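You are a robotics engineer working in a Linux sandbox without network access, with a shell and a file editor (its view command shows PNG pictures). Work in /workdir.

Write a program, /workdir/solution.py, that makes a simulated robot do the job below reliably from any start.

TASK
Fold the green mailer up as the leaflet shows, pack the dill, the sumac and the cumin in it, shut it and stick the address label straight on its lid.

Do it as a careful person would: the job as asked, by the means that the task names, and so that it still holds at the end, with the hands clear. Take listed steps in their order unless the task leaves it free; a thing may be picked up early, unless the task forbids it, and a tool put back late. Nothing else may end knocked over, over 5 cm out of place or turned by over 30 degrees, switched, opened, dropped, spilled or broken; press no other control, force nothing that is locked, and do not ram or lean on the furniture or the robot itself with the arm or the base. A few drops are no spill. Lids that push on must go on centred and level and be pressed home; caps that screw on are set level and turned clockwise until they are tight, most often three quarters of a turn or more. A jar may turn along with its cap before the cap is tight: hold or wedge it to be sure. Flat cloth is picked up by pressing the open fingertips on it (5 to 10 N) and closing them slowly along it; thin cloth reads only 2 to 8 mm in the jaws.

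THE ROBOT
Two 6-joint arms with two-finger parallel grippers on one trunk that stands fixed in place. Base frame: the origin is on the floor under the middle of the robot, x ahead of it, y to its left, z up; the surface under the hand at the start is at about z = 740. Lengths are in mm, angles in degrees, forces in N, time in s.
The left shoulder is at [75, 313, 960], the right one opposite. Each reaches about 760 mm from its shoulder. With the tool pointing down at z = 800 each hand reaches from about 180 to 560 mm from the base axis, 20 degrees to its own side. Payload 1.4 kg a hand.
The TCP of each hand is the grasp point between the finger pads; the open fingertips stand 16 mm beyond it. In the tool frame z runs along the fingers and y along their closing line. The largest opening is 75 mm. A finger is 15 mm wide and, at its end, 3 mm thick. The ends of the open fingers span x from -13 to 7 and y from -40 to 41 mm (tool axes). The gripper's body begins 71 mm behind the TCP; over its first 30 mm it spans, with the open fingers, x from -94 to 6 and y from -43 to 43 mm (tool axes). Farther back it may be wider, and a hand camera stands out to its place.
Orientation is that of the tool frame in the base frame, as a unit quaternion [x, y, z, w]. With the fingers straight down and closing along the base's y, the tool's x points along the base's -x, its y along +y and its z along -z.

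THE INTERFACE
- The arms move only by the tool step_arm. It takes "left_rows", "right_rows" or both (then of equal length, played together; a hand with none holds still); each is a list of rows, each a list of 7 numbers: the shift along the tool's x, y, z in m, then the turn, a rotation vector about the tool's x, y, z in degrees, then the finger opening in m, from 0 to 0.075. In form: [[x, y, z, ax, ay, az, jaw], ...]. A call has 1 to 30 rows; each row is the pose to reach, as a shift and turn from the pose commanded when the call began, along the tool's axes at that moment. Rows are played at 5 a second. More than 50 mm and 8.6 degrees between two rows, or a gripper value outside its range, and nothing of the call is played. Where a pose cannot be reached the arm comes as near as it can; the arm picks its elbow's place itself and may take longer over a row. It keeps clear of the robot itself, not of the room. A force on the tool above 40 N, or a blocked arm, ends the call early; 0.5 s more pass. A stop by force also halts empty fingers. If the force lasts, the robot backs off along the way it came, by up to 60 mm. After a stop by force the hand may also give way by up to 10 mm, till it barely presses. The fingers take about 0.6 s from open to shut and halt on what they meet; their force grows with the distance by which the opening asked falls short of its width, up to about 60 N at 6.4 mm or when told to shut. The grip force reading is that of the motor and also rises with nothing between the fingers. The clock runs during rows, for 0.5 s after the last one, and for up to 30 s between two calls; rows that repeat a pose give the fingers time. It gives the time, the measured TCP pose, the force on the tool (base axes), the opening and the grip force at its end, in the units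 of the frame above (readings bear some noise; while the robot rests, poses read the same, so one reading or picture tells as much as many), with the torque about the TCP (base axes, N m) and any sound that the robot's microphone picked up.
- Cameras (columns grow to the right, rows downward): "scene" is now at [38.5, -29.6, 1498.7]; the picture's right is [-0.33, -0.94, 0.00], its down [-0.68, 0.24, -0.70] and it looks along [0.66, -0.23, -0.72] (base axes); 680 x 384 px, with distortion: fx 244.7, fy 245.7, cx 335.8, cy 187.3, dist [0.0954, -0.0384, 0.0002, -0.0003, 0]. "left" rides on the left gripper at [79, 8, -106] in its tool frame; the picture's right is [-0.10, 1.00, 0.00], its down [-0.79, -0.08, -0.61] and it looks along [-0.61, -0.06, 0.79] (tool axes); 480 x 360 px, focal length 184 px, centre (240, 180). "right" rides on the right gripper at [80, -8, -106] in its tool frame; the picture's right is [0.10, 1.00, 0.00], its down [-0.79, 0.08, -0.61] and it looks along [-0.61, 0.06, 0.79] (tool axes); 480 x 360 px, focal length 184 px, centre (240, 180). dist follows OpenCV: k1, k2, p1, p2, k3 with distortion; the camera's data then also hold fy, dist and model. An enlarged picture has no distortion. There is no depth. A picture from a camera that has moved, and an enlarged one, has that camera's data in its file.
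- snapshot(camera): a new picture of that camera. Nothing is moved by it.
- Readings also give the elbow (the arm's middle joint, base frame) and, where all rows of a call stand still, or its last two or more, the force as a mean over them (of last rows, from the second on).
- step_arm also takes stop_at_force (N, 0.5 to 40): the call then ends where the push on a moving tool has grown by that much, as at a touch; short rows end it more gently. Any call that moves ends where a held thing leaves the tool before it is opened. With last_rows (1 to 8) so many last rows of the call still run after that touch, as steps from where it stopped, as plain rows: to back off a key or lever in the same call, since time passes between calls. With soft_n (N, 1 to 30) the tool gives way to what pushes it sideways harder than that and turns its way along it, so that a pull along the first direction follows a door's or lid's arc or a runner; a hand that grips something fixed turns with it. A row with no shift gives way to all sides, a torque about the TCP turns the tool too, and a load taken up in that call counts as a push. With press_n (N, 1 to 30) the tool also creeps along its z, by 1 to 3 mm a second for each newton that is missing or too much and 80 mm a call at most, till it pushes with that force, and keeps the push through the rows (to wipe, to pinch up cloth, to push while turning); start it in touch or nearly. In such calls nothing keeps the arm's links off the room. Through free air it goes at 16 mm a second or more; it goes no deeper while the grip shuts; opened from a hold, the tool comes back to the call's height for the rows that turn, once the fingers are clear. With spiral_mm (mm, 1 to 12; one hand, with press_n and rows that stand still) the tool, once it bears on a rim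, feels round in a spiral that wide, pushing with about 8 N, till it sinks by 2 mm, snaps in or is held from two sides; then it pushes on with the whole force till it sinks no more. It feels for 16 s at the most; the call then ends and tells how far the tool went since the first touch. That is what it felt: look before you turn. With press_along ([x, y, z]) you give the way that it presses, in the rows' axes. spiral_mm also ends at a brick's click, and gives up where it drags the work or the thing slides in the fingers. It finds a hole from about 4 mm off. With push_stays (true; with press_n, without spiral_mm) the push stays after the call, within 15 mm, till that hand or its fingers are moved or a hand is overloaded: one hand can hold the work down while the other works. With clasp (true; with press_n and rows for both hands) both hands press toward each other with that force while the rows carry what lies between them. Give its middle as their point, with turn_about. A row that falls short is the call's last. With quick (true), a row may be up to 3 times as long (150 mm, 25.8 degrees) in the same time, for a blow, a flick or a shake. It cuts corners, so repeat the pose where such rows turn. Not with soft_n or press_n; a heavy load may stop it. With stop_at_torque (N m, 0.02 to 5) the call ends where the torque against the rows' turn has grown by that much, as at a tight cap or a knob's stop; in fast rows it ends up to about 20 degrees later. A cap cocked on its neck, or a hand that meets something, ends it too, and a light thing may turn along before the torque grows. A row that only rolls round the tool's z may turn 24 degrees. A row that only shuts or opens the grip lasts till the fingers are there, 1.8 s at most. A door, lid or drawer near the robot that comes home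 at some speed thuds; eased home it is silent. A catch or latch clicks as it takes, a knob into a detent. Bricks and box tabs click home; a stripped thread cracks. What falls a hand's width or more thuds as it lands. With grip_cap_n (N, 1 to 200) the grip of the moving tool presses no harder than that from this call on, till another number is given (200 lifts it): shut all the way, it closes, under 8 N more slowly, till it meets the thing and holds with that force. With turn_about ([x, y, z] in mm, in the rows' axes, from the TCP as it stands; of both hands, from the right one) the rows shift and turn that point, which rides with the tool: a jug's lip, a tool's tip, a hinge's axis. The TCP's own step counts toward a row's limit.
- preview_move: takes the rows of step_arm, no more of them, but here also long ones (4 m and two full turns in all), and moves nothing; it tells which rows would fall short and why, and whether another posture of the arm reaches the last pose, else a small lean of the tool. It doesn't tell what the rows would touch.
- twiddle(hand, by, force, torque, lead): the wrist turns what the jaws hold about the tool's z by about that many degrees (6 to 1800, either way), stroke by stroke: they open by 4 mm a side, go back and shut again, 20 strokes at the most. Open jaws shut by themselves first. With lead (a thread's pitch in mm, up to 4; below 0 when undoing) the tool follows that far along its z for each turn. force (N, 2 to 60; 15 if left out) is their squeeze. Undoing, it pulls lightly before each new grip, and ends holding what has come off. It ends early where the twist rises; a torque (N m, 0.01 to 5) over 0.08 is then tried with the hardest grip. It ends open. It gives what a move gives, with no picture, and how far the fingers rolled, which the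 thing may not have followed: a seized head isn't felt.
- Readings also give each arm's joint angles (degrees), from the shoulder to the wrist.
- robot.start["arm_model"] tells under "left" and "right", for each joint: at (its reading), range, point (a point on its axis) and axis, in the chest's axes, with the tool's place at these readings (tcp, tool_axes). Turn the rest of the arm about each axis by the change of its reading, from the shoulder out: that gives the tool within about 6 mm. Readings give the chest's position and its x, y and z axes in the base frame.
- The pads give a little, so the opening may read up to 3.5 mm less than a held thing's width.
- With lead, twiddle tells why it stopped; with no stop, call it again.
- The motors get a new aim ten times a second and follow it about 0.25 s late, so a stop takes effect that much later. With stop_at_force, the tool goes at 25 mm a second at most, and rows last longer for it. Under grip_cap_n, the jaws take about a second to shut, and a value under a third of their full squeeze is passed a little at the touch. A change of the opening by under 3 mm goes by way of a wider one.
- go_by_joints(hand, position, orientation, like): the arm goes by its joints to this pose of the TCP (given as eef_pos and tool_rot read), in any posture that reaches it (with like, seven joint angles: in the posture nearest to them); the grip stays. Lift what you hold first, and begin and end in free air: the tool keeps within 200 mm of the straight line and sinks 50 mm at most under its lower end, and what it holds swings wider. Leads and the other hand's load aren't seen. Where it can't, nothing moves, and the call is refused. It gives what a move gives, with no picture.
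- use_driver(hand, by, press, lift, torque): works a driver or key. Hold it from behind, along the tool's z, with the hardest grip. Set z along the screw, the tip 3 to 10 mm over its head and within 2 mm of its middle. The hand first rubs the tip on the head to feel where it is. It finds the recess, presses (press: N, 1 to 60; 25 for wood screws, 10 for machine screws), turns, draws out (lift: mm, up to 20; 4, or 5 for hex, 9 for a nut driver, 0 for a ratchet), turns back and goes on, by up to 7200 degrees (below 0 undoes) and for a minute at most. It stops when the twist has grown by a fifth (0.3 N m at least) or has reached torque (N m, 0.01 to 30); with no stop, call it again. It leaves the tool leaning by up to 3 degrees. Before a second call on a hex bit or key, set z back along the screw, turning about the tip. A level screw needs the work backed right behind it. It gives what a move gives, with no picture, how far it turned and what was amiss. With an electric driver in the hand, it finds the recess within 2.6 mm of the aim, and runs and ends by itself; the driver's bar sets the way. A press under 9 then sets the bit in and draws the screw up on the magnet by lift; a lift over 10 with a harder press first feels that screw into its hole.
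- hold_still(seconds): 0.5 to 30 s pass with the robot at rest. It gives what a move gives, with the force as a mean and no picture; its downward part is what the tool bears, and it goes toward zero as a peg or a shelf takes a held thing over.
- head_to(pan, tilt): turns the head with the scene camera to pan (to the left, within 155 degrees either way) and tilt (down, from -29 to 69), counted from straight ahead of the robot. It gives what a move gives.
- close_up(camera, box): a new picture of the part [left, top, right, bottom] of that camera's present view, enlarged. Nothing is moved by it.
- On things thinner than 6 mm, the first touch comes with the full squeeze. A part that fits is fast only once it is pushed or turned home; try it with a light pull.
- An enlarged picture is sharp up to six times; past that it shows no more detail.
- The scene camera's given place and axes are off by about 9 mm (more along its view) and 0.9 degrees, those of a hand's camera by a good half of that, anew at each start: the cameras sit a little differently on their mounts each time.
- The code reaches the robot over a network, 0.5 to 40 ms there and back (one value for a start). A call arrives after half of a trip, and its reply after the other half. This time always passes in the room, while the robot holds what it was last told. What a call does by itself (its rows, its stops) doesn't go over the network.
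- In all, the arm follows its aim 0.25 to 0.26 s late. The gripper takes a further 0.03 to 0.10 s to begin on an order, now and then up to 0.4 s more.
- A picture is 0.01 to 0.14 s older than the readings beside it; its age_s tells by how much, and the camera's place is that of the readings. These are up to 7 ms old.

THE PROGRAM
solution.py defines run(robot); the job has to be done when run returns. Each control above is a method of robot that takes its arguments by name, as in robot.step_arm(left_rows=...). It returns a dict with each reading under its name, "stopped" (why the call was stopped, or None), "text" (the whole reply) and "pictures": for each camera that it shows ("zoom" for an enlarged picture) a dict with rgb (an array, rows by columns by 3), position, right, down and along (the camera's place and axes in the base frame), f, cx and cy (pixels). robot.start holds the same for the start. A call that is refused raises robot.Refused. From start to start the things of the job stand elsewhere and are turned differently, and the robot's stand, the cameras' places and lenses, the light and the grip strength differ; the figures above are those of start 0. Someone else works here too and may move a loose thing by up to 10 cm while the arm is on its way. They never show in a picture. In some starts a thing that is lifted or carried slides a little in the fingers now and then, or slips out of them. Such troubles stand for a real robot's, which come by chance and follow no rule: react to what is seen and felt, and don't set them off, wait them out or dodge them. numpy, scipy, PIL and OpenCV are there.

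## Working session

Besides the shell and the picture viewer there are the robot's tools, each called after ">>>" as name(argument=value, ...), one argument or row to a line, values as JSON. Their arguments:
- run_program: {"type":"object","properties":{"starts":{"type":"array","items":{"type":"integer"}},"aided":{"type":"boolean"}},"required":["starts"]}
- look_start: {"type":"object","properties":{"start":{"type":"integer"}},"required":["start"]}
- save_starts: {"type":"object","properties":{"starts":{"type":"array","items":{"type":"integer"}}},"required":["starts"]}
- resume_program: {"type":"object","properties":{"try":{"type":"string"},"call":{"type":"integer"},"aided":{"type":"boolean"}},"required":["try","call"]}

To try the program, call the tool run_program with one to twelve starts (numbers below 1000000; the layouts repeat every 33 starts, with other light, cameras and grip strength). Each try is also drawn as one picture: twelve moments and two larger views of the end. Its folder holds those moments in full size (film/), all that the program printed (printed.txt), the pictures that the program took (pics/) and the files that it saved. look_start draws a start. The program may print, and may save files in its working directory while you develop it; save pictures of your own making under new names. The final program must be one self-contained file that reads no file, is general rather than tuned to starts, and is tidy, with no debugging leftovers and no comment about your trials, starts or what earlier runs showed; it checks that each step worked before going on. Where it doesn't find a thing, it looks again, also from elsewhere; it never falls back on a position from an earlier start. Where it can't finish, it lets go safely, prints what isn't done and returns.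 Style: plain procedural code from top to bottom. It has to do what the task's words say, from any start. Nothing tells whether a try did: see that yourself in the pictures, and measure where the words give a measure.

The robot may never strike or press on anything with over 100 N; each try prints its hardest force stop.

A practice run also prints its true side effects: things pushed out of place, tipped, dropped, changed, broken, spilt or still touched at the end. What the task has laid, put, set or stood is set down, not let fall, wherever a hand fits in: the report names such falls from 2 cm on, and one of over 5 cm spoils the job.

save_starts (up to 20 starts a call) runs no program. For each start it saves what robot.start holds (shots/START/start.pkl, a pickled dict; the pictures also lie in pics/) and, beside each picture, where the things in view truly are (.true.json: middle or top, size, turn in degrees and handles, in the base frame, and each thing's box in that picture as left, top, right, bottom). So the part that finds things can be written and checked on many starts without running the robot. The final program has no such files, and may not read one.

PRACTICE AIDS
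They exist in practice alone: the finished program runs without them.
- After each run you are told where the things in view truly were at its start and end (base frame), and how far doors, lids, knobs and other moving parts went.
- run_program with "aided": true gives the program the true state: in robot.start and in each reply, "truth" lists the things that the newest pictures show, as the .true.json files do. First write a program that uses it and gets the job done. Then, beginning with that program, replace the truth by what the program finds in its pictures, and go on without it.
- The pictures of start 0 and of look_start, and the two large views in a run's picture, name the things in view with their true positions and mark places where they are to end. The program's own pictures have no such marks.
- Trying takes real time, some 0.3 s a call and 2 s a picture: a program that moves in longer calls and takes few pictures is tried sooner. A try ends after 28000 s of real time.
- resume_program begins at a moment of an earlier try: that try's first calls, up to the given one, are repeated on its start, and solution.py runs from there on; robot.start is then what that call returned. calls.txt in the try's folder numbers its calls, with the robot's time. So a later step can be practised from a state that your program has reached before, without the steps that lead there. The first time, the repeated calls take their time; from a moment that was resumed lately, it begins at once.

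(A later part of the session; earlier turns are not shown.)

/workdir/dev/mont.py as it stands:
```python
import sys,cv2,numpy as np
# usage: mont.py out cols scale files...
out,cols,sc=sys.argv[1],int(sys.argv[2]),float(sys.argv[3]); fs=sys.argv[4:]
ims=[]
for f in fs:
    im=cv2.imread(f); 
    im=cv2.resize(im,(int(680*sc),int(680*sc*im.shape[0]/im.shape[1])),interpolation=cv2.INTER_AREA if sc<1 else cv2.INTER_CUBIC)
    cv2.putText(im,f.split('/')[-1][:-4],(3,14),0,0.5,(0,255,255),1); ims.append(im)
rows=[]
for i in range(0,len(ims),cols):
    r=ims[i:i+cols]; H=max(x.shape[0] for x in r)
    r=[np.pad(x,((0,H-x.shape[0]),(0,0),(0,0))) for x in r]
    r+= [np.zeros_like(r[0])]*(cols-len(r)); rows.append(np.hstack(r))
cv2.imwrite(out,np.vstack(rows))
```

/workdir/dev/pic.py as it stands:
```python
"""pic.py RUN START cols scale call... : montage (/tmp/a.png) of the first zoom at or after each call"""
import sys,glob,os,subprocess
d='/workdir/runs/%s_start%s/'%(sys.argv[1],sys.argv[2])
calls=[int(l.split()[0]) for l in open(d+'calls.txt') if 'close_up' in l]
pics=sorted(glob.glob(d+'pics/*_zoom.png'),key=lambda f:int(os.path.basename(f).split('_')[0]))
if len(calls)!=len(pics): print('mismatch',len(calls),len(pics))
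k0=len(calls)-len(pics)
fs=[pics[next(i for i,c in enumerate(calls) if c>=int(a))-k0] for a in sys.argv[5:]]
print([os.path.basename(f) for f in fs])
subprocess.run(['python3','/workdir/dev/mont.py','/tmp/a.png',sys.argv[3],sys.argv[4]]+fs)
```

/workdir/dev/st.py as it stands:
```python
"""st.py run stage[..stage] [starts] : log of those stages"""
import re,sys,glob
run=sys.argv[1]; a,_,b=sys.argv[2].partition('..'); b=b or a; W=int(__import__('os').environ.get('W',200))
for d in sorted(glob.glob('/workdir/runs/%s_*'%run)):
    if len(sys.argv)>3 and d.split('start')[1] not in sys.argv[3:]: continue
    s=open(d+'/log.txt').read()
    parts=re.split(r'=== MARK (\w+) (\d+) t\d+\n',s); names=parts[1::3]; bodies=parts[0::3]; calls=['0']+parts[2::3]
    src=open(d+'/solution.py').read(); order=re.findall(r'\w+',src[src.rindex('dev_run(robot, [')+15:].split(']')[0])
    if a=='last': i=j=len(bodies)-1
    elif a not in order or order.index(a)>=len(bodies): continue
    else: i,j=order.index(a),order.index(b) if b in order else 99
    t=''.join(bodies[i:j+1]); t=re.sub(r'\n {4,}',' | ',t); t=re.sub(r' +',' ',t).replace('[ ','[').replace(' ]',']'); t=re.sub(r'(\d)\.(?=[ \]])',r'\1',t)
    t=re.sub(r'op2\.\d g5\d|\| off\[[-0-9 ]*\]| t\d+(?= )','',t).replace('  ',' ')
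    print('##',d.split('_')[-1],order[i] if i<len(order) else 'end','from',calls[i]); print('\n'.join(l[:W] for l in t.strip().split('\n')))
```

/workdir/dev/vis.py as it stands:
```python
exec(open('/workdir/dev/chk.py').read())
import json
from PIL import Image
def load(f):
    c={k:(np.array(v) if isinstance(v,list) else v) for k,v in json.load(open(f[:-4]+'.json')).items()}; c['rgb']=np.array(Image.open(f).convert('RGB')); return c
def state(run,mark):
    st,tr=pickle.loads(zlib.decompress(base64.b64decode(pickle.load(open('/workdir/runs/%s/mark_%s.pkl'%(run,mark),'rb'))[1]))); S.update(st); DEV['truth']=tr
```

```bash
cd /workdir; W=220 python3 dev/st.py 064 shut 79 66 81 95
```

```text
## start66 shut from 461
#467 ready L[0 57 30] e[0 2 0] F[2 6 -2] op60.2 g0 R[4 -31 126] e[-1 0 0] F[1 0 -1] op44.2 g0
#469 steer [0 0 0] L[0 55 30] e[0 2 0] F[1 5 -1] op60.2 g0 R[5 -27 101] e[0 0 0] F[0 -1 4] op44.2 g0 | lid=50 tuck=84
#471 steer [0 -0.1 0] L[0 55 30] e[0 2 0] F[-1 -1 -1] r[2 0 0] op60.3 g0 R[4 -26 97] e[-1 -1 0] F[2 -3 2] op44.3 g0 | tuck=90
#473 steer [0.2 -0.2 0] L[1 56 31] e[1 3 1] F[0 1 -2] r[2 0 0] op60.2 g0 R[4 -21 94] e[-1 0 0] F[1 -5 3] op44.3 g1 | tuck=97 off[0 2 0] 
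#475 steer [0.2 -0.3 0] L[0 55 31] e[0 2 1] F[-2 -2 -1] op60.2 g0 R[3 -16 93] e[-2 1 2] F[2 -5 3] op44.3 g1 | tuck=105 off[-1 2 0] 
#477 steer [0.1 -0.6 -0.3] L[0 53 31] e[0 0 1] F[2 8 1] op60.3 g0 R[4 -12 91] e[-1 1 2] F[3 -6 2] op44.2 g1 | tuck=113
#479 steer [0 -0.8 -0.6] L[0 53 31] e[0 0 1] F[-1 -2 0] op60.2 g0 R[4 -11 90] e[-1 1 2] F[1 -4 4] op44.2 g1 | tuck=117
#481 steer [-0.2 -1 -1] L[0 52 32] e[0 -1 2] F[-2 -2 0] op60.2 g0 R[6 -16 79] e[1 -2 -2] F[0 -1 3] op44.0 g0 | lid=56 tuck=116
#483 steer [0.1 -0.9 -0.7] L[-1 52 31] e[-1 -1 1] F[-1 -2 0] op60.2 g0 R[6 -16 73] e[1 -1 -1] F[2 -3 5] op44.5 g2 | lid=60
#485 steer [0.3 -0.8 -0.5] L[0 53 30] e[0 0 0] F[-1 -2 -1] op60.2 g0 R[5 -14 68] e[0 2 2] F[1 -4 5] op44.5 g2 | lid=64 tuck=118 off[-2 0 1] 
#487 open L[-1 57 31] e[-1 3 1] F[0 0 2] op60.2 g0 R[11 -27 61] e[6 1 -5] F[1 -1 5] op59.9 g1 | lid=78 tuck=99
#489 down L[-2 60 31] e[-2 4 1] F[-2 -6 1] op60.2 g0 R[12 -31 53] e[7 0 -6] F[1 -3 8] op59.8 g0 | lid=92 tuck=88
#493 home R[6 -29 52] e[1 2 -1] F[-1 -2 14] op59.8 g0 | look#497 199/4 lid:65/92 lid:65/92 tuck:74/88
#497 free R[184 -31 115] e[4 -5 0] F[0 -1 0] op39.8 g0
{'rfe': 89.4, 'fw': 88.9, 'row': 89.5, 'rwt': 82.8, 'lfe': 89.4, 'riw': 96.4, 'low': 89.5, 'rbe': 89.4, 'bw': 91.4, 'lwt': 81.4, 'liw': 97.7, 'lbe': 89.4, 'lwg': 88.8, 'lid': 91.5, 'rwg': 88.8, 'tuck': 88.0}
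TROUBLE #498 shut the lid crease stands at only 65 degrees | look#506 180/5 lid:66/92 tuck:74/88 | look#508 75/14 lid:66/92
#513 ready L[1 56 30] e[1 1 0] F[1 4 -1] op60.2 g0 R[7 -46 81] e[2 -2 -3] F[2 -2 1] r[-2 -1 0] op43.6 g0
#515 steer [0 0 0] L[2 55 30] e[2 2 0] F[2 6 -1] op60.2 g0 R[5 -30 69] e[0 2 -2] F[2 -3 1] op43.6 g0
#517 steer [-0.3 0.1 0.3] L[1 53 29] e[1 0 -1] F[0 1 -1] op60.2 g0 R[5 -24 68] e[0 4 0] F[-1 0 2] op43.6 g0
#519 steer [-1 0.1 0.3] L[2 55 30] e[2 2 0] F[0 2 0] op60.2 g0 R[5 -22 67] e[0 3 0] F[2 -2 2] op43.6 g0
#521 steer [-1.5 0 0.3] L[0 51 29] e[0 -2 -1] F[2 6 -2] op60.2 g0 R[4 -16 67] e[-1 4 2] F[2 -3 2] op43.6 g0 
#523 steer [-2.2 -0.3 0] L[0 49 29] e[0 -4 -1] F[3 5 -3] op60.2 g0 R[5 -12 66] e[0 4 1] F[1 -2 1] op43.6 g0 | box[400 11 -88] off[0 -5 1] 
#525 steer [-2.9 -0.3 -0.1] L[0 51 31] e[0 -2 1] F[-1 -3 -1] op60.2 g0 R[4 -14 64] e[-1 1 -1] F[2 -3 1] op43.6 g0 
#527 steer [-3 -0.4 0.1] L[1 52 31] e[1 -1 1] F[-2 -3 0] op60.2 g0 R[4 -14 64] e[-1 1 -1] F[1 -3 1] op43.6 g0 
#529 steer [-3 -0.6 0.3] L[0 50 30] e[0 -3 0] F[2 5 -1] op60.2 g0 R[5 -14 64] e[0 2 -1] F[1 -1 3] op43.6 g0 
#531 steer [-3 -0.6 0.6] L[0 52 30] e[0 -1 0] F[-1 -1 -1] op60.2 g0 R[4 -16 64] e[-1 1 -1] F[-2 2 0] op43.6 g0 
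#533 open L[1 57 32] e[1 3 2] F[-1 -2 2] op60.2 g0 R[13 -31 58] e[8 -3 -8] F[1 -4 1] r[-3 -3 -1] op59.8 g0 
#535 down L[-1 59 29] e[-1 3 -1] F[-2 -5 1] op60.2 g0 R[11 -29 55] e[6 2 -4] F[1 -3 6] r[-1 -3 -1] op59.8 g0 
#539 home R[5 -25 54] e[0 6 1] F[1 -2 10] op59.7 g0 
#543 free R[177 -17 122] e[-3 3 7] F[0 -1 -2] op39.7 g0 
{'rfe': 89.4, 'fw': 88.9, 'row': 89.5, 'rwt': 82.8, 'lfe': 89.4, 'riw': 96.3, 'low': 89.5, 'rbe': 89.4, 'bw': 91.4, 'lwt': 81.4, 'liw': 97.7, 'lbe': 89.4, 'lwg': 88.8, 'lid': 91.5, 'rwg': 88.8, 'tuck': 88.0}
## start79 shut from 561
#567 ready L[1 56 30] e[1 1 0] F[1 7 -2] op59.7 g0 R[6 -37 120] e[1 -1 -1] F[-1 3 -2] op44.1 g0 
#569 steer [0 0 0] L[1 55 30] e[1 2 0] F[2 8 -2] op59.7 g0 R[5 -32 101] e[0 -3 -2] F[1 -3 3] op44.1 g0 | lid=52 tuck=79 off[-1 -2 1] 
#571 steer [0.5 0 0.3] L[1 54 30] e[1 1 0] F[2 7 -2] op59.7 g0 R[5 -26 99] e[0 0 1] F[2 -5 4] op44.0 g0 | tuck=87
#573 steer [0.6 0 0] L[1 54 30] e[1 1 0] F[-1 -1 -2] op60.1 g0 R[5 -22 96] e[0 0 2] F[1 -4 3] op44.0 g1 | tuck=95
#575 steer [0.6 0 -0.4] L[0 55 31] e[0 2 1] F[0 4 -1] op59.9 g0 R[5 -18 94] e[0 0 3] F[2 -5 3] op44.0 g0 | lid=54 tuck=102 box[438 18 -90] off[-1 2 1] 
#577 steer [0.6 0.1 -0.8] L[0 54 31] e[0 1 1] F[-2 -5 -1] op59.9 g0 R[5 -12 91] e[0 1 2] F[1 -6 3] op44.0 g1 | tuck=114 off[-2 2 1] 
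#579 steer [0.4 0.1 -1.1] L[0 54 31] e[0 1 1] F[1 10 2] op60.4 g0 R[5 -12 90] e[0 0 2] F[4 -7 4] op44.0 g2 | tuck=116 off[-2 2 1] 
#581 steer [0.4 0.2 -1.4] L[0 54 31] e[0 1 1] F[-3 -4 -1] op60.4 g0 R[6 -15 80] e[1 -1 -1] F[-1 -2 4] op44.0 g1 | lid=61 off[-1 2 2] 
#583 steer [0.6 0.3 -1.3] L[-1 54 31] e[-1 1 1] F[-1 -3 -1] op60.0 g0 R[6 -18 73] e[1 -3 -1] F[0 -1 4] op44.0 g0 | lid=66 tuck=112
#585 steer [1.1 0.5 -1.1] L[-1 54 31] e[-1 1 1] F[-2 -3 0] op60.0 g0 R[5 -18 66] e[0 -1 0] F[2 -4 6] op44.1 g1 | lid=70 off[-2 1 2] 
#587 open L[-2 57 30] e[-2 3 0] F[-2 -7 2] op60.4 g0 R[12 -29 60] e[7 -1 -6] F[1 -3 4] op59.8 g1 | lid=82 tuck=97 off[-2 1 2] 
#589 down L[-3 58 30] e[-3 2 0] F[-2 -7 1] op60.4 g0 R[11 -33 53] e[6 -2 -6] F[2 -2 9] op60.1 g0 | lid=92 tuck=88 off[-2 1 2] 
#593 home R[6 -30 52] e[1 2 -1] F[1 -2 14] r[2 0 1] op60.1 g0  | look#597 202/2 lid:67/92 lid:67/92 tuck:70/88
#597 free R[183 -31 114] e[4 -5 -1] F[0 4 -1] op39.9 g0 
{'rfe': 89.4, 'riw': 96.2, 'rwt': 83.0, 'row': 89.5, 'fw': 88.9, 'low': 89.5, 'lfe': 89.4, 'lwt': 81.7, 'lbe': 89.4, 'bw': 91.4, 'liw': 97.5, 'lwg': 88.8, 'lid': 91.5, 'rbe': 89.4, 'tuck': 88.0, 'rwg': 88.8}
TROUBLE #598 shut the lid crease stands at only 67 degrees 
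UNREACH left [-250.8 -18.2 223] [-10.1 33.8 66.6 86 61.9 -9.7] 14.8
UNREACH left [-260.5 -25.6 234.4] [-11.6 32.8 65.3 86 62.1 -11.4] 30.0
UNREACH left [-270.3 -33 245.9] [-13.2 32.1 63.3 86 62.3 -13.2] 47.3
UNREACH left [-282.8 -27.2 245] [-14 30.7 65 86 63.7 -16] 31.0
UNREACH left [-295.4 -21.4 244.2] [-15 29.1 66.7 86 64.8 -18.9] 15.2 | look#606 177/6 lid:67/92 tuck:70/88 | look#608 72/9 lid:67/92
#614 ready L[0 55 30] e[0 0 0] F[1 6 -2] op59.8 g0 R[8 -48 81] e[3 -2 -3] F[-1 0 -2] r[-3 -2 0] op43.8 g0 
#616 steer [0 0 0] L[1 53 29] e[1 0 -1] F[2 7 -1] op59.8 g0 R[7 -32 71] e[2 2 1] F[2 -2 2] op43.8 g0 
#618 steer [-0.3 0.3 -0.2] L[0 53 30] e[0 0 0] F[1 7 -2] op59.8 g0 R[5 -28 69] e[0 2 2] F[2 -3 1] op43.8 g0 
#620 steer [-0.6 0.3 -0.5] L[-1 51 29] e[-1 -2 -1] F[-1 -1 -1] op59.8 g0 R[6 -23 66] e[1 3 1] F[1 -2 2] op43.8 g0 | box[435 19 -88] off[-1 -4 1] 
#622 steer [-1.1 0.5 -0.7] L[0 51 29] e[0 -2 -1] F[0 0 -2] op59.8 g0 R[6 -19 65] e[1 2 1] F[1 -3 2] op43.8 g0 
#624 steer [-1.5 0.7 -0.9] L[0 49 29] e[0 -4 -1] F[2 8 -2] op59.8 g0 R[5 -11 67] e[0 5 4] F[2 -2 2] op43.8 g0 
#626 steer [-2.3 0.7 -1.5] L[-1 51 30] e[-1 -2 0] F[0 2 0] op59.8 g0 R[5 -14 65] e[0 2 1] F[1 -3 2] op43.5 g0 
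#628 steer [-2.6 0.7 -1.8] L[0 53 32] e[0 0 2] F[0 5 0] op59.8 g0 R[4 -15 65] e[-1 0 1] F[0 -1 2] r[-2 -1 0] op43.5 g0 
#630 steer [-2.6 0.6 -1.9] L[2 55 34] e[2 2 4] F[-2 -5 0] op59.8 g0 R[4 -15 65] e[-1 0 1] F[2 -3 2] r[-2 -1 0] op43.5 g0 
#632 steer [-2.6 0.5 -2.1] L[1 53 32] e[1 0 2] F[1 -1 0] op59.8 g0 R[4 -17 64] e[-1 -1 1] F[-2 2 1] op43.5 g0 
#634 open L[1 56 30] e[1 2 0] F[-2 -7 2] op59.8 g0 R[14 -31 61] e[9 -2 -5] F[1 -4 2] r[-3 -3 -1] op59.8 g0 
#636 down L[-1 55 30] e[-1 -1 0] F[-1 -7 1] op59.8 g0 R[13 -31 56] e[8 0 -3] F[1 -4 5] r[-1 -3 -1] op59.8 g0 
#640 home R[9 -27 55] e[4 5 2] F[0 -2 10] r[0 -2 0] op59.8 g0 
#644 free R[177 -16 123] e[-2 3 8] F[0 1 -2] op39.6 g0 
{'rfe': 89.4, 'riw': 96.2, 'rwt': 83.0, 'row': 89.5, 'fw': 88.9, 'low': 89.5, 'lfe': 89.4, 'lwt': 81.7, 'lbe': 89.4, 'bw': 91.4, 'liw': 97.5, 'lwg': 88.8, 'lid': 91.5, 'rbe': 89.4, 'tuck': 88.0, 'rwg': 88.8}
## start81 shut from 471
#479 ready L[1 56 29] e[1 1 -1] F[2 6 -2] op60.0 g0 R[5 -31 130] e[0 -1 0] F[-3 3 -1] op44.3 g0
#481 steer [0 0 0] L[1 54 30] e[1 1 0] F[2 6 -2] op60.0 g0 R[8 -29 103] e[3 -1 0] F[1 -3 2] op44.3 g0 | lid=50 tuck=79
#483 steer [0.1 0.5 0] L[0 55 30] e[0 2 0] F[-1 -1 -2] r[2 0 0] op60.0 g0 R[6 -27 101] e[1 -1 2] F[2 -5 2] op44.4 g0 | tuck=84
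#485 steer [0.3 0.7 -0.4] L[1 54 31] e[1 1 1] F[3 8 0] r[2 0 0] op60.0 g0 R[6 -25 95] e[1 -3 0] F[1 -4 3] op44.4 g0 | lid=51 tuck=91
#487 steer [0.8 0.8 -0.5] L[0 53 30] e[0 0 0] F[1 3 -2] op60.0 g0 R[6 -19 94] e[1 -1 2] F[1 -4 3] op44.4 g1 | tuck=102
#489 steer [1 0.9 -0.8] L[-1 53 30] e[-1 0 0] F[-2 -2 -1] op60.0 g0 R[5 -11 93] e[0 2 3] F[3 -7 2] op43.9 g1 | lid=50 tuck=115
#491 steer [0.7 0.9 -1.4] L[-2 53 30] e[-2 0 0] F[-1 -3 -1] op59.7 g0 R[5 -11 92] e[0 1 4] F[-1 -4 4] op43.9 g1 | tuck=117 off[-2 1 0] 
#493 steer [0.5 0.9 -2.1] L[-1 53 30] e[-1 0 0] F[-2 -1 -1] op59.6 g0 R[5 -16 83] e[0 -3 2] F[-1 -1 4] op44.1 g1 | lid=57 tuck=112
#495 steer [0.9 0.9 -2.3] L[-1 53 30] e[-1 0 0] F[2 6 -1] op59.6 g1 R[7 -19 72] e[2 -4 -2] F[2 -5 4] op44.4 g1 | lid=63 tuck=110
#497 steer [1.6 1.2 -2] L[-1 55 31] e[-1 2 1] F[1 8 0] r[2 1 0] op59.6 g0 R[5 -17 68] e[0 -1 2] F[2 -3 7] op44.4 g1 | lid=66 box[419 20 -92] off[-2 2 0] 
#499 open L[-1 57 31] e[-1 3 1] F[1 1 2] r[2 1 0] op59.6 g0 R[13 -28 61] e[8 0 -5] F[1 -2 4] op60.0 g0 | lid=79 tuck=98 off[0 2 0] 
#501 down L[-2 57 30] e[-2 1 0] F[-1 -1 1] op59.6 g0 R[14 -34 53] e[9 -3 -6] F[1 -3 9] op60.0 g1 | lid=92 tuck=88 off[0 2 0] 
#505 home R[9 -31 52] e[4 0 -2] F[0 0 14] op60.0 g1 
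#509 free R[184 -29 115] e[4 -5 0] F[0 2 -1] op40.6 g0
{'rfe': 89.4, 'fw': 87.9, 'row': 89.5, 'rwt': 83.4, 'riw': 95.8, 'lfe': 89.4, 'rbe': 89.4, 'bw': 91.4, 'low': 89.5, 'lwt': 82.0, 'liw': 97.2, 'lbe': 89.4, 'lwg': 88.8, 'lid': 91.5, 'tuck': 87.9, 'rwg': 88.8}
## start95 shut from 453
#460 ready L[0 55 30] e[0 0 0] F[2 7 -1] op59.7 g0 R[5 -32 125] e[0 0 0] F[2 -3 1] op43.9 g0
#462 steer [0 0 0] L[0 54 31] e[0 1 1] F[3 7 -1] op59.7 g0 R[5 -29 100] e[0 -1 -2] F[0 -1 4] op44.1 g0 | lid=51 tuck=85
#464 steer [0.3 0 0.3] L[0 54 30] e[0 1 0] F[1 4 -1] r[2 0 0] op59.7 g0 R[5 -26 97] e[0 -1 -1] F[1 -4 3] op44.1 g0 | tuck=92
#466 steer [0.4 0 0.5] L[0 55 32] e[0 2 2] F[2 5 -2] r[2 0 0] op59.7 g0 R[4 -20 96] e[-1 1 2] F[1 -6 2] op44.4 g1 | tuck=101
#468 steer [0.3 -0.2 0.1] L[1 54 31] e[1 1 1] F[2 9 1] r[2 0 0] op60.0 g0 R[4 -17 92] e[-1 0 1] F[2 -5 2] op44.4 g1 | lid=52 tuck=108
#470 steer [0.2 -0.4 0] L[-1 54 31] e[-1 1 1] F[-2 -1 -1] r[2 0 0] op60.0 g0 R[4 -10 92] e[-1 2 2] F[3 -7 2] op44.4 g1 | tuck=120
#472 steer [-0.2 -0.6 -0.4] L[-1 53 31] e[-1 0 1] F[-2 -1 0] op60.3 g0 R[4 -11 89] e[-1 1 2] F[2 -4 4] op44.4 g1
#474 steer [-0.4 -0.8 -0.7] L[0 52 31] e[0 -1 1] F[-3 -2 -1] op60.3 g0 R[6 -16 79] e[1 -2 -2] F[0 -2 4] op44.4 g0 | lid=59 tuck=118
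#476 steer [0 -0.7 -0.4] L[-1 53 31] e[-1 0 1] F[-3 -5 0] op59.9 g0 R[6 -17 73] e[1 -2 -2] F[1 -2 3] op44.4 g1 | lid=62
#478 steer [0.3 -0.5 -0.1] L[-1 54 30] e[-1 1 0] F[3 9 2] r[2 1 0] op59.9 g0 R[5 -15 68] e[0 1 1] F[3 -3 6] op44.5 g2 | lid=66 tuck=119
#480 open L[-1 56 31] e[-1 2 1] F[-1 -3 0] r[2 1 1] op60.0 g0 R[11 -29 61] e[6 0 -5] F[1 -2 5] op60.2 g1 | lid=81 tuck=97
#482 down L[-3 57 30] e[-3 1 0] F[-1 -2 0] op60.0 g0 R[10 -31 55] e[5 0 -4] F[1 -3 10] op60.3 g0 | lid=92 tuck=88
#486 home R[3 -27 53] e[-2 4 -1] F[0 -2 15] r[2 1 1] op60.4 g0
#490 free R[181 -29 113] e[1 -7 -2] F[1 -1 -1] op40.4 g0
{'rfe': 89.4, 'riw': 95.6, 'rwt': 83.6, 'row': 89.5, 'fw': 88.8, 'low': 89.5, 'lwt': 82.0, 'liw': 97.2, 'lfe': 89.4, 'lbe': 89.4, 'bw': 91.4, 'lwg': 88.8, 'lid': 91.5, 'rbe': 89.4, 'tuck': 88.0, 'rwg': 88.8}
```

```bash
cd /workdir; cat src/aids.py
```

```text
# ---------------------------------------------------------------- practice aids (not in the final program)
import pickle, base64, zlib, builtins, time as _time
np.set_printoptions(precision=1, suppress=True, linewidth=220)
DEV = dict(calls=0, truth={}, t0=_time.process_time())


def log(*a):
    with open('log.txt', 'a') as f:
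        builtins.print(*[round(float(x), 1) if isinstance(x, (float, np.floating)) else x for x in a], file=f)


class Counted:
    def __init__(self, robot):
        self.r = robot; self.start = robot.start; self.Refused = robot.Refused
        self.keep(robot.start)

    def keep(self, reply):
        t = reply.get('truth')
        if t:
            t = t['things'] if isinstance(t, dict) else t
            DEV['fresh'] = {x['name'] for x in t}
            DEV['truth'].update({x['name']: x for x in t})

    def __getattr__(self, name):
        def call(**k):
            try:
                reply = getattr(self.r, name)(**k)
            except self.Refused as e:
                log('REFUSED', name, str(e)[:200]); raise
            DEV['calls'] += 1
            self.keep(reply)
            for line in reply.get('text', '').split('\n'):
                if name in ('step_arm', 'hold_still') and line and not line.startswith(('clock', 'left_', 'right_', 'chest', 'head', 'left joints', 'right joints', 'stops so far', 'truth')):
                    log('  #%d TEXT' % DEV['calls'], line[:200])
            return reply
        return call


def note_miss(hand, tip, q, miss):
    if miss > 12 or miss > 1.5 and DEV.get('lastmiss') != DEV['calls']:
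        DEV['lastmiss'] = DEV['calls']
        log('UNREACH', hand, to_box(tip), q, miss)


def note_reply(reply):
    if reply['stopped']:
        log('  #%d STOPPED' % DEV['calls'], reply['stopped'])


def short(name):
    n = name.replace('green mailer ', '')
    return {'lid': 'lid', 'tuck flap': 'tuck', 'left lid wing': 'lwg', 'right lid wing': 'rwg'}.get(n) or ''.join(w[0] for w in n.split())


def true_angles():
    return {short(k): v['now'] for k, v in DEV['truth'].items() if 'now' in v}


def true_box():
    m = DEV['truth'].get('green mailer')
    return m and np.array([*m['centre'][:2], m['yaw']])


def fmt(v, d=0):
    return '[' + ' '.join('%g' % (round(float(x), d) + 0) for x in v) + ']'


def angs(tag=''):
    m = DEV['truth'].get('green mailer')
    if not m or 'dev_frame' not in S:
        return
    off = true_place() - S['box']; last = DEV.setdefault('last', {}); out = []
    for k, v in true_angles().items():
        if abs(v - last.get(k, 0)) > 1.4:
            last[k] = v; out.append('%s=%.0f' % (k, v))
    off = np.r_[turn(0, 0, -S['box'][2])[:2, :2] @ off[:2], off[2]]
    if np.abs(true_place() - last.get('box', 0)).max() > 2.5:
        last['box'] = true_place(); out.append('box' + fmt(true_place()))
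    if np.abs(off).max() > 1.6: out.append('off' + fmt(off))
    if m['tilt'] > 1 or m['centre'][2] > 742.5: out.append('z%g tilt%g' % (m['centre'][2] - 741, m['tilt']))
    if out: log('    ', tag, *out)


def rq(tag, *hands):
    B = frame(S['box'])[1]; out = []
    for h in hands:
        tip, R = where(h); aim = S['aim'][h]; rot = B.T @ turn_of(R @ aim[1].T)
        out += [h[0].upper() + fmt(to_box(tip)), 'e' + fmt(B.T @ (tip - aim[0])), 'F' + fmt(B.T @ force(h))]
        if np.abs(rot).max() > 2: out.append('r' + fmt(rot))
        if opening(h) > 0.5: out.append('op%.1f g%.0f' % (opening(h), S['reply'][h + '_grip_force']))
    log('#%d t%.0f' % (DEV['calls'], S['reply']['clock']), tag, *out)
    angs()


def see(*names):
    """Small zooms that make the truth of these panels fresh."""
    if 'dev_frame' not in S:
        return
    mid = {'front': (0, -72), 'back': (0, 72), 'lid': (0, 143), 'tuck': (0, 210), 'front ear': (108, -72), 'back ear': (108, 72), 'wing': (100, 145), 'outer': (120, 0), 'top': (149, 0), 'inner': (178, 0)}
    for n in names:
        x, y = mid[n.replace('left ', '').replace('right ', '')]
        scene_zoom(to_world(on(S['fold'], n, [-x if 'left' in n else x, y, 0])), 65)
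    angs()


def peek(P=(0, 20, 40), radius=110):
    scene_zoom(to_world(P), radius); angs()


def lpeek(place=None):
    scene_zoom(to_world([19, 0, 70]) if place is None else to_world([0, 0, 90], place), 70); log_label()


def mark(name):
    state = {k: v for k, v in S.items() if k != 'robot'}
    if 'wide' in state: state['wide'] = dict(state['wide'], rgb=np.zeros_like(state['wide']['rgb']))
    state['reply'] = {k: v for k, v in state['reply'].items() if k not in ('pictures', 'truth', 'text')}
    pickle.dump((DEV['calls'], base64.b64encode(zlib.compress(pickle.dumps((state, DEV['truth'])))).decode()), open('mark_%s.pkl' % name, 'wb'))
    log('=== MARK', name, DEV['calls'], 't%.0f' % S['reply']['clock'])


def dev_run(robot, names, resume=None):
    global wake_up
    if resume:
        DEV['calls'] = resume[0]
        state, DEV['truth'] = pickle.loads(zlib.decompress(base64.b64decode(resume[1])))
        DEV['fresh'] = set()
        wake_up = lambda robot: S.update(state, robot=robot)
    table = {s[0].__name__: s for s in STEPS}
    STEPS[:] = [table.get(n) or (globals()[n], 1, (), n) for n in names]
    try:
        _run(Counted(robot))
    except Exception:
        import traceback; log(traceback.format_exc()[-900:])


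def note_trouble(step, trouble):
    log('TROUBLE #%d' % DEV['calls'], step.__name__, trouble)
    if not isinstance(trouble, Trouble):
        import traceback; log(traceback.format_exc()[-600:])
    if 'wide' in S: peek((0, 20, 40), 170)


def note_look(score, against, place, fold, free):
    import sys
    out = []
    if 'dev_frame' in S:
        e = place - true_place(); T = {LONG[k]: v for k, v in true_angles().items()}
        if (np.abs(e) > [3.5, 3, 2]).any(): out.append('PLACE' + fmt(e))
        out += ['%s:%.0f/%.0f' % (n, fold[n], T[n]) for n in free if n in T and abs(fold[n] - T[n]) > (4.5 if n in ('back', 'lid', 'front', 'tuck') else 11)]
    else:
        last = DEV.setdefault('seen', {})
        for n in free:
            if abs(fold[n] - last.get(n, 0)) > 2.5: last[n] = fold[n]; out.append('%s=%.0f' % (n, fold[n]))
        if np.abs(place - last.get('box', 0)).max() > 2.5: last['box'] = place; out.append('box' + fmt(place))
    if out or score < 60 or against > .3 * score: log('    look#%d %d/%d' % (DEV['calls'], score, against), *out)
    pickle.dump(dict(call=DEV['calls'], box=S['box'], fold=dict(S['fold']), free=free, place=place, seen=fold), open('l_%04d.pkl' % DEV['calls'], 'wb'))


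def note_tin(name, P, share):
    t = DEV['truth'].get(name) if 'dev_frame' in S else None
    log('    ', name, fmt(P), '%.2f' % share, 'e' + fmt(P - mine(np.array(t['centre']) - [0, 0, 11])) if t else '')


def note_label(place, agree):
    t = DEV['truth'].get('address label') if 'dev_frame' in S else None
    log('     label', fmt(place), '%.2f' % agree, 'e' + fmt(place[:2] - mine(np.array(t['centre']))[:2]) if t else '')


def note_frame():
    t = true_box()
    if t is not None:
        S['dev_frame'] = (t, S['box'].copy())
    log('frame', S['box'], 'true', t, 'head', S['head'], 'edge', S['edge'][0], S['edge'][1] * 57)


def mine(P):
    t, m = S['dev_frame']
    return to_world(to_box(P, t), m)


def true_place():
    t = true_box()
    return np.r_[mine([t[0], t[1], TABLE])[:2], t[2] - S['dev_frame'][0][2] + S['dev_frame'][1][2]]


LONG = {'fw': 'front', 'bw': 'back', 'lid': 'lid', 'tuck': 'tuck'}
for _h in HANDS:
    for _a, _b in (('fe', 'front ear'), ('be', 'back ear'), ('ow', 'outer'), ('wt', 'top'), ('iw', 'inner'), ('wg', 'wing')):
        LONG[_h[0] + _a] = _h + ' ' + _b


def log_label():
    t = DEV['truth'].get('address label')
    if t and 'dev_frame' in S: log('     label', fmt(to_box(mine(np.array(t['centre'])))), 'yaw', t['yaw'] - true_box()[2], 'tilt', t['tilt'], 'z', fmt(np.array(t['foot_top_z']) - 740), {k: v for k, v in t.items() if k not in ('name', 'centre', 'size', 'yaw', 'tilt', 'foot_top_z', 'box')} or '')
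```

```bash
cd /workdir; cat dev/lk.py; python3 dev/lk.py 064 66 2 497 508 543
```

```text
"""lk.py RUN START cols call... : overlay of the logged looks (first at or after each call)"""
exec(open('/workdir/dev/vis.py').read())
import os
def draw(cam,place,fold):
    look=card_look(cam); o,P,uv,n,col=visible_edges(cam,place,fold); off,v=find_edges(look,uv,n,col,2)
    im=cv2.resize(cam['rgb'][...,::-1],None,fx=1.5,fy=1.5,interpolation=cv2.INTER_CUBIC)
    for p,k,cc in zip(uv*1.5,v,col): cv2.circle(im,(int(p[0]),int(p[1])),2,{1:(0,255,0) if cc else (255,255,0),0:(255,0,255),-1:(0,0,255)}[k],-1)
    return im
def zooms(run):
    d='/workdir/runs/%s/'%run
    calls=[int(l.split()[0]) for l in open(d+'calls.txt') if 'close_up' in l]
    return dict(zip(calls,sorted(glob.glob(d+'pics/*_zoom.png'),key=lambda f:int(os.path.basename(f).split('_')[0]))))
def look(run,call):
    state(run,'survey'); d='/workdir/runs/%s/'%run
    f=next(f for f in sorted(glob.glob(d+'l_*.pkl')) if int(f[-8:-4])>=call); L=pickle.load(open(f,'rb'))
    S['play']={n:6 if n in L['free'] else .3 if n=='base' else 1.2 for n in NAMES}
    return shifted(load(zooms(run)[L['call']]),S['head']),L
if __name__=='__main__':
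    run='%s_start%s'%(sys.argv[1],sys.argv[2]); cols=int(sys.argv[3]); ims=[]
    for c in sys.argv[4:]:
        cam,L=look(run,int(c)); ims.append(cv2.resize(draw(cam,L['place'],L['seen']),(1400//cols,790//cols),interpolation=cv2.INTER_AREA))
        print(L['call'],fmt(L['place']),{k:round(v) for k,v in L['seen'].items() if abs(v)>3})
    ims+=[ims[0]*0]*(-len(ims)%cols); cv2.imwrite('/tmp/a.png',np.vstack([np.hstack(ims[i:i+cols]) for i in range(0,len(ims),cols)]))
497 [404 10 -89] {'front': 89, 'back': 93, 'lid': 65, 'tuck': 74, 'left front ear': 89, 'left back ear': 89, 'left outer': 90, 'left top': 81, 'left inner': 98, 'left wing': 86, 'right front ear': 89, 'right back ear': 89, 'right outer': 90, 'right top': 81, 'right inner': 98, 'right wing': 87}
508 [405 12 -89] {'front': 89, 'back': 94, 'lid': 66, 'tuck': 74, 'left front ear': 89, 'left back ear': 89, 'left outer': 89, 'left top': 81, 'left inner': 98, 'left wing': 86, 'right front ear': 89, 'right back ear': 89, 'right outer': 90, 'right top': 81, 'right inner': 98, 'right wing': 87}
543 [402 10 -88] {'front': 89, 'back': 90, 'lid': 91, 'tuck': 88, 'left front ear': 89, 'left back ear': 89, 'left outer': 90, 'left top': 81, 'left inner': 98, 'left wing': 86, 'right front ear': 89, 'right back ear': 89, 'right outer': 90, 'right top': 81, 'right inner': 98, 'right wing': 87}
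```

View /tmp/a.png

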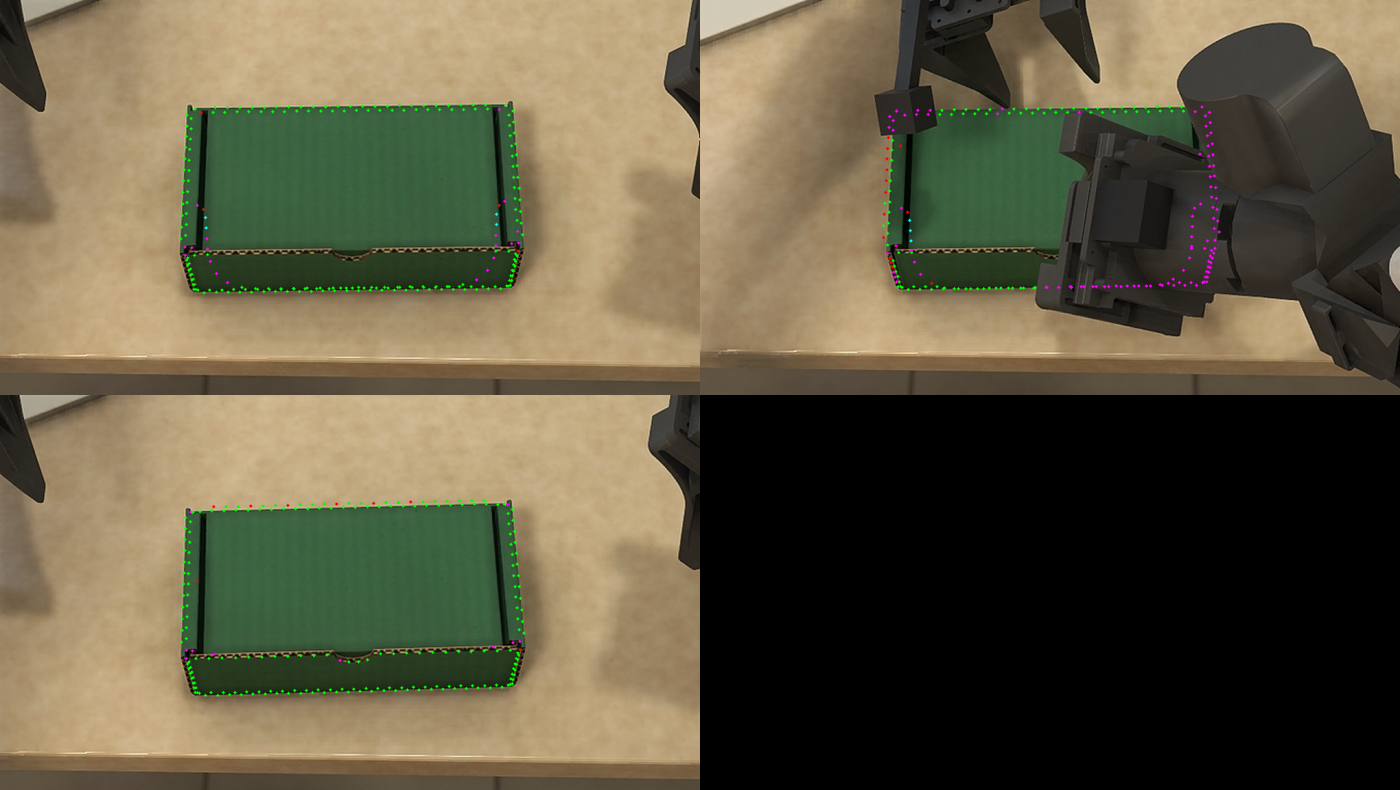

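```bash
cd /workdir; W=200 python3 dev/st.py 064 left_side..fold_tuck 75 | cut -c1-220 | grep -v "^#[0-9]* \(tin\|set\)" | head -90
```

```text
## start75 left_side from 199
#205 one R[90 24 28] e[0 1 0] F[-1 2 0] op2.8 g8 | fw=89 rbe=90
#207 drawn R[89 21 18] e[0 2 2] F[1 -2 5] op2.6 g4
#208 astride R[89 6 13] e[-1 1 0] F[-1 2 -1] op34.2 g0 | rbe=88
#209 both R[88 5 13] e[-1 0 0] F[0 1 0] op3.0 g8 | rfe=91 rbe=91
#210 drawn R[90 4 8] e[0 1 3] F[1 -1 10] op3.3 g8 | rfe=90 rbe=90 | look#212 123/1 back:84/72 back:84/72
#216 held R[91 4 8] e[1 1 2] F[2 -3 4] | bw=84
#220 lifted L[-229 -15 56] e[-1 -3 0] F[1 -1 1] R[94 -1 77] e[5 -4 -2] F[0 0 -3] | box[423 -24 -86] off[2 -6 1] z68 tilt2
#222 under L[-188 -13 86] e[0 -1 -1] F[-2 1 -3] R[93 -2 74] e[4 -5 -2] F[3 -2 1] | low=15 lwt=9 liw=8 off[4 -6 0] z62 tilt3 z62 tilt3
#225 up L[-114 -10 59] e[2 0 3] F[-2 0 3] op55.8 g0 R[89 3 7] e[0 2 1] F[5 -4 13] | rfe=92 low=89 lwt=3 lbe=89 liw=1 lwg=81 rbe=92 box[429 -22 -86]
#229 rolled L[-78 -5 11] e[1 0 0] F[-3 -3 3] op36.7 g0 R[89 4 8] e[0 3 2] F[-1 4 4] op1.9 g51 | lwt=94 liw=54
#231 low L[-78 -6 10] e[2 -1 0] F[-3 -2 2] op36.3 g0 | lfe=89 liw=56
 #233 TEXT stopped in row 8 (left hand): the held thing left the tool; the commanded pose is now the measured one
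 #233 STOPPED stopped in row 8 (left hand): the held thing left the tool; the commanded pose is now the measured one
#234 pinched L[-90 -7 9] e[0 -2 -1] F[0 1 2] op9.2 g25 | lwt=78 liw=103
 #236 TEXT heard: click
#236 press L[-90 -6 6] e[-1 -1 0] F[-1 0 11] op9.5 g3 | lwt=81 liw=100
#238 open L[-96 -5 6] e[-7 0 0] F[-2 -1 8] op30.2 g0
#254 changed L[-90 -7 13] e[-1 -1 -1] F[2 1 0] op8.5 g51 R[132 -24 102] e[1 1 2] F[-3 4 -1] op30.2 g0 | rfe=90 lwg=71 rbe=88 box[433 -23 -88]
#258 lifted L[-94 -16 83] e[-5 -9 -4] F[3 2 -2] op8.5 g51 R[228 -10 60] e[0 2 4] F[0 1 1] | box[419 17 -89] off[-2 -8 1] z69 tilt2
#260 under L[-95 -15 80] e[-6 -9 -4] F[-3 -3 0] op8.5 g51 R[188 -6 89] e[0 6 2] F[2 0 -4] | riw=8 rwt=9 row=16 box[421 21 -89] off[-6 -6 1] z62 tilt4 z62 tilt4
#263 up L[-90 -9 12] e[-1 -1 -2] F[-3 -1 6] op8.6 g51 R[111 -11 62] e[-3 6 6] F[1 -2 2] r[2 0 0] op55.9 g0 | riw=5 rwt=6 low=90 row=88 box[430 15 -88]
#267 rolled L[-92 -8 13] e[-3 0 -1] F[3 3 0] op8.5 g51 R[78 5 15] e[0 9 5] F[0 -1 2] r[2 0 -1] op37.0 g0 | riw=54 rwt=93 row=90 off[-1 -2 0] 
#272 low R[80 0 11] e[0 5 1] F[-1 1 2] r[4 1 -1] op37.0 g1 | riw=58 off[-1 -2 0] 
 #274 TEXT stopped in row 9 (right hand): the held thing left the tool; the commanded pose is now the measured one
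 #274 STOPPED stopped in row 9 (right hand): the held thing left the tool; the commanded pose is now the measured one
 #275 TEXT heard: click
#275 pinched R[91 -9 6] e[1 -4 -4] F[-2 1 1] r[2 0 -1] op17.3 g0 | riw=98 rwt=81 off[-1 -3 -1] 
#277 open R[96 -10 6] e[7 -5 -4] F[0 0 4] r[2 -1 -1] op30.0 g0  | lwg=78
{'rfe': 89.4, 'riw': 97.8, 'rwt': 81.3, 'low': 89.5, 'lfe': 89.3, 'fw': 88.4, 'lwt': 80.6, 'lbe': 89.3, 'bw': 83.8, 'liw': 98.5, 'lwg': 78.2, 'lid': 1.2, 'row': 89.5, 'rbe': 89.3, 'tuck': 1.0, 'rwg': 
TROUBLE #344 fold_tuck the left hand missed the card | fw=88 lwg=82 box[428 -6 -93] off[21 -1 -3]
TROUBLE #357 fold_tuck the left hand missed the card | box[425 -29 -96] off[22 -1 -3]
UNREACH left [-171.2 15 190.5] [-2.2 42.6 72.6 86 23.4 -106.4] 4.4
UNREACH left [-191.8 6.1 192.6] [-4 39.7 74.1 86 27.6 -104.5] 2.4
TROUBLE #370 fold_tuck the left hand missed the card | box[422 -52 -99] off[22 1 -3]
UNREACH left [-171 16.2 192.1] [1.2 46.2 65.4 86 23.2 -104.7] 14.5
UNREACH left [-194.5 12.2 194.2] [-0.8 42.9 68.1 86 27.4 -102.9] 5.5
TROUBLE #383 fold_tuck the left hand missed the card | lwg=85 box[420 -71 -103] off[19 2 -4]
UNREACH left [-170.3 12.8 191.7] [4.4 48.7 60.8 86 23.1 -103.3] 19.9
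UNREACH left [-195.8 10.5 193.8] [2.2 45.4 63.6 86 27.3 -101.6] 8.3
```

```bash
cd /workdir; W=200 python3 dev/st.py 064 crease_back..left_side 70 | cut -c1-220 | head -90
```

```text
## start70 crease_back from 133
#137 held L[-50 187 72] e[2 2 1] F[-1 -8 2] R[177 -3 1] e[1 2 -2] F[0 0 26] op20.2 g0
#139 peak L[-53 -74 95] e[-1 2 0] F[1 2 2] R[177 -3 1] e[1 2 -2] F[1 1 26] op20.2 g0 | rbe=-4 lid=11 | look#143 255/2 back:79/46 back:79/46
#143 let L[-189 -48 110] e[2 2 0] F[-1 3 -1] R[186 -53 110] e[2 -3 0] F[0 3 -1] op20.2 g0 | rbe=-1 lid=1 | look#145 175/0 back:79/46
#150 hold R[62 -53 24] e[4 -5 -2] F[-3 4 3] | bw=78 box[367 9 -94]
#153 behind L[-118 77 11] e[0 1 1] F[0 -1 1] | fw=80 box[371 18 -89]
#154 half L[-95 22 25] e[3 -1 2] F[0 3 -2] | lbe=90 off[-2 -1 1] 
#157 peak L[-63 37 21] e[2 1 1] F[-3 -3 3] R[64 -54 23] e[4 -9 -3] F[0 0 8] | bw=73 lbe=158 off[-2 -1 1] 
#161 let L[-172 34 102] e[0 5 -1] F[0 0 -2] | lbe=90
#165 behind L[-115 -70 13] e[3 4 2] F[0 1 -3]
#166 half L[-98 -16 20] e[1 -3 0] F[-2 -4 1] | lfe=84 box[374 15 -91] off[3 4 -3] 
#169 peak L[-66 -29 17] e[1 -1 -1] F[-1 3 -1] R[65 -53 23] e[5 -8 -3] F[-1 0 8] | lfe=160 off[3 3 -2] 
#173 let L[-183 -24 100] e[-2 3 1] F[1 0 -2] | lfe=91
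#181 hold L[-62 -50 25] e[-2 3 -1] F[1 0 13] | box[378 18 -87]
#185 behind R[118 77 8] e[0 0 0] F[0 1 -3]
#186 half R[98 26 28] e[-1 2 3] F[1 2 -3] | rbe=83
#189 peak L[-62 -50 25] e[-2 3 -1] F[-1 -1 12] R[65 40 24] e[0 3 4] F[1 -3 2] | rbe=160
#193 let R[174 31 106] e[1 4 2] F[-2 0 -2] | rbe=92
#197 behind R[116 -70 12] e[-2 4 2] F[0 0 -3]
#198 half R[98 -21 20] e[-1 -7 -2] F[3 -4 0] | rfe=80 fw=79 box[388 25 -83] off[-7 10 4] 
#201 peak L[-63 -48 25] e[-3 6 -1] F[-1 1 9] r[1 0 2] R[67 -30 18] e[0 -1 -1] F[1 2 -2] | rfe=165 off[-6 8 3] 
#205 let R[183 -33 101] e[0 2 1] F[-1 0 -1] | rfe=95 bw=72
#211 one R[90 25 28] e[0 2 0] F[-2 2 -1] op2.9 g8 | fw=89
#213 drawn R[89 21 17] e[0 2 1] F[1 -1 6] op2.8 g5
#214 astride R[89 4 13] e[0 -1 0] F[-1 1 0] op34.2 g0
#215 both R[88 6 13] e[-1 1 0] F[0 0 1] op2.9 g8 | rfe=92
#216 drawn R[89 4 5] e[0 1 0] F[0 1 8] op3.0 g4 | rfe=90 rbe=90 | look#218 115/13 back:86/72 back:86/72
#222 held R[91 4 6] e[1 2 0] F[1 -3 4] | bw=87
#226 lifted L[-228 -13 55] e[0 -1 -1] F[0 0 3] R[94 0 78] e[5 -3 -1] F[0 -1 -3] | box[383 20 -84] off[2 -4 0] z70 tilt2
#228 under L[-189 -14 87] e[-1 -2 -1] F[-1 1 -3] R[92 -1 74] e[3 -4 -2] F[3 -3 1] | low=15 lwt=8 liw=7 off[1 -4 0] z65 tilt3 z65 tilt3
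 #230 TEXT stopped in row 14 (right hand): the held thing left the tool; the commanded pose is now the measured one
 #230 STOPPED stopped in row 14 (right hand): the held thing left the tool; the commanded pose is now the measured one
TROUBLE #231 left_side the right hand missed the card | rfe=92 rbe=92 fw=79 bw=79 low=21 lwt=1 liw=1 box[404 -55 -83] off[79 9 1] | look#241 124/61 PLACE[17 1 1] front:63/79 back:96/78 lid:-16/0 left 
TROUBLE #247 left_side the mailer was not found | box[405 -47 -84] off[71 11 0] | look#251 116/64 PLACE[17 1 1] front:63/79 back:96/78 lid:-16/0 left outer:-2/21 left inner:18/1 | look#253 118/64 PLAC
TROUBLE #258 left_side the mailer was not found
```

```bash
cd /workdir; python3 dev/pic.py 064 70 3 0.7 218 222 227 229 231 240; grep -n "" runs/064_start70/log.txt | sed -n '/#222/,/#247/p' | cut -c1-260
```

```text
['253_zoom.png', '258_zoom.png', '265_zoom.png', '265_zoom.png', '268_zoom.png', '278_zoom.png']
111:#222 t360 held R[91 4 6] e[1 2 0] F[1 -3 4] op2.1 g51
112:      bw=87
113:#226 t367 lifted L[-228 -13 55] e[0 -1 -1] F[0 0 3] R[94 0 78] e[5 -3 -1] F[0 -1 -3] op2.0 g51
114:      box[383 20 -84] off[2 -4 0] z70 tilt2
115:#228 t369 under L[-189 -14 87] e[-1 -2 -1] F[-1 1 -3] R[92 -1 74] e[3 -4 -2] F[3 -3 1] op2.0 g51
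116:      low=15 lwt=8 liw=7 off[1 -4 0] z65 tilt3
117:      off[1 -4 0] z65 tilt3
118:  #230 TEXT stopped in row 14 (right hand): the held thing left the tool; the commanded pose is now the measured one
119:  #230 STOPPED stopped in row 14 (right hand): the held thing left the tool; the commanded pose is now the measured one
120:TROUBLE #231 left_side the right hand missed the card
121:      rfe=92 rbe=92 fw=79 bw=79 low=21 lwt=1 liw=1 box[404 -55 -83] off[79 9 1]
122:    look#241 124/61 PLACE[17 1 1] front:63/79 back:96/78 lid:-16/0 left outer:-7/21 left top:20/1
123:    look#242 115/66 PLACE[17 1 1] front:63/79 back:96/78 lid:-16/0 left outer:-2/21 left inner:18/1
124:    look#244 122/63 PLACE[17 1 1] front:63/79 back:96/78 lid:-16/0 left outer:-8/21 left top:23/1
125:    look#246 119/65 PLACE[17 1 1] front:63/79 back:96/78 lid:-16/0 left outer:-5/21 left inner:27/1
126:TROUBLE #247 left_side the mailer was not found
```

```bash
cd /workdir; W=200 python3 dev/st.py 064 crease_back..right_ears 75 | cut -c1-220
```

```text
## start75 crease_back from 127
#131 held L[-51 184 69] e[1 -1 0] F[1 3 0] R[176 -2 1] e[0 3 -2] F[0 -2 22] op19.9 g0
#133 peak L[-52 -74 95] e[0 2 0] F[0 3 0] R[176 -2 1] e[0 3 -2] F[0 0 23] op19.9 g0 | lid=11 rbe=-4 | look#137 269/3 back:79/46 back:79/46
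#137 let L[-187 -48 110] e[3 2 0] F[0 5 -1] R[186 -54 110] e[1 -4 0] F[0 4 0] op19.9 g0 | lid=1 rbe=-1 | look#139 187/4 back:79/46
#144 hold R[61 -52 24] e[2 -1 -2] F[-1 3 5] | fw=79 bw=78 box[423 -30 -92]
UNREACH left [-186.9 81.7 80] [4 84.6 15 86 50.9 -0.2] 26.7
#145 behind L[-119 77 11] e[-1 1 0] F[0 -1 1]
#146 half L[-98 24 22] e[0 1 -1] F[-3 3 -3] | fw=85 lbe=67 lwg=84 row=2 box[424 -38 -96] off[8 1 -3] z5 tilt5 z5 tilt5
#149 peak L[-64 38 20] e[0 2 0] F[-3 -4 2] R[65 -55 24] e[5 -4 -2] F[1 0 9] r[-1 -1 -3] | fw=80 lbe=140 bw=74 lwg=58 off[7 1 -3] 
#153 let L[-186 16 102] e[-5 2 -1] F[0 0 -2] | lbe=79
#156 behind L[-118 -74 11] e[0 0 0] F[1 2 -2]
#157 half L[-98 -19 19] e[1 -6 -1] F[0 -4 1] | lfe=92 box[427 -38 -96] off[1 3 0] 
#160 peak L[-67 -33 16] e[-1 -5 -2] F[0 2 -1] R[61 -50 24] e[6 -1 -2] F[1 0 8] r[0 -1 -3] | lfe=160 off[1 3 0] 
#164 let L[-179 -22 98] e[0 -2 -1] F[1 0 -3] | lfe=91
#173 hold L[-60 -52 24] e[0 2 -2] F[1 0 12] | box[431 -34 -92]
#179 behind R[119 76 7] e[1 -1 -1] F[-1 7 -3] | bw=72 box[421 -23 -90]
#180 half R[97 23 28] e[-2 -2 3] F[1 4 -3] | rbe=88
#183 peak L[-60 -50 24] e[0 -1 -2] F[-2 -3 17] R[65 36 23] e[0 -1 2] F[2 -3 2] | rbe=154
#187 let R[173 25 105] e[0 -2 1] F[-1 0 -2] | rbe=88
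#191 behind R[118 -72 12] e[0 2 1] F[0 2 0]
#192 half R[99 -21 20] e[-1 -7 0] F[1 -4 1] | rfe=88 box[429 -20 -86] off[-4 7 4] 
#195 peak L[-60 -48 24] e[1 1 -2] F[0 0 13] r[0 0 2] R[65 -30 18] e[-1 -2 0] F[0 5 -2] | rfe=166 off[-3 6 3] 
#199 let R[180 -33 101] e[0 1 1] F[-1 0 -2] | rfe=96
```

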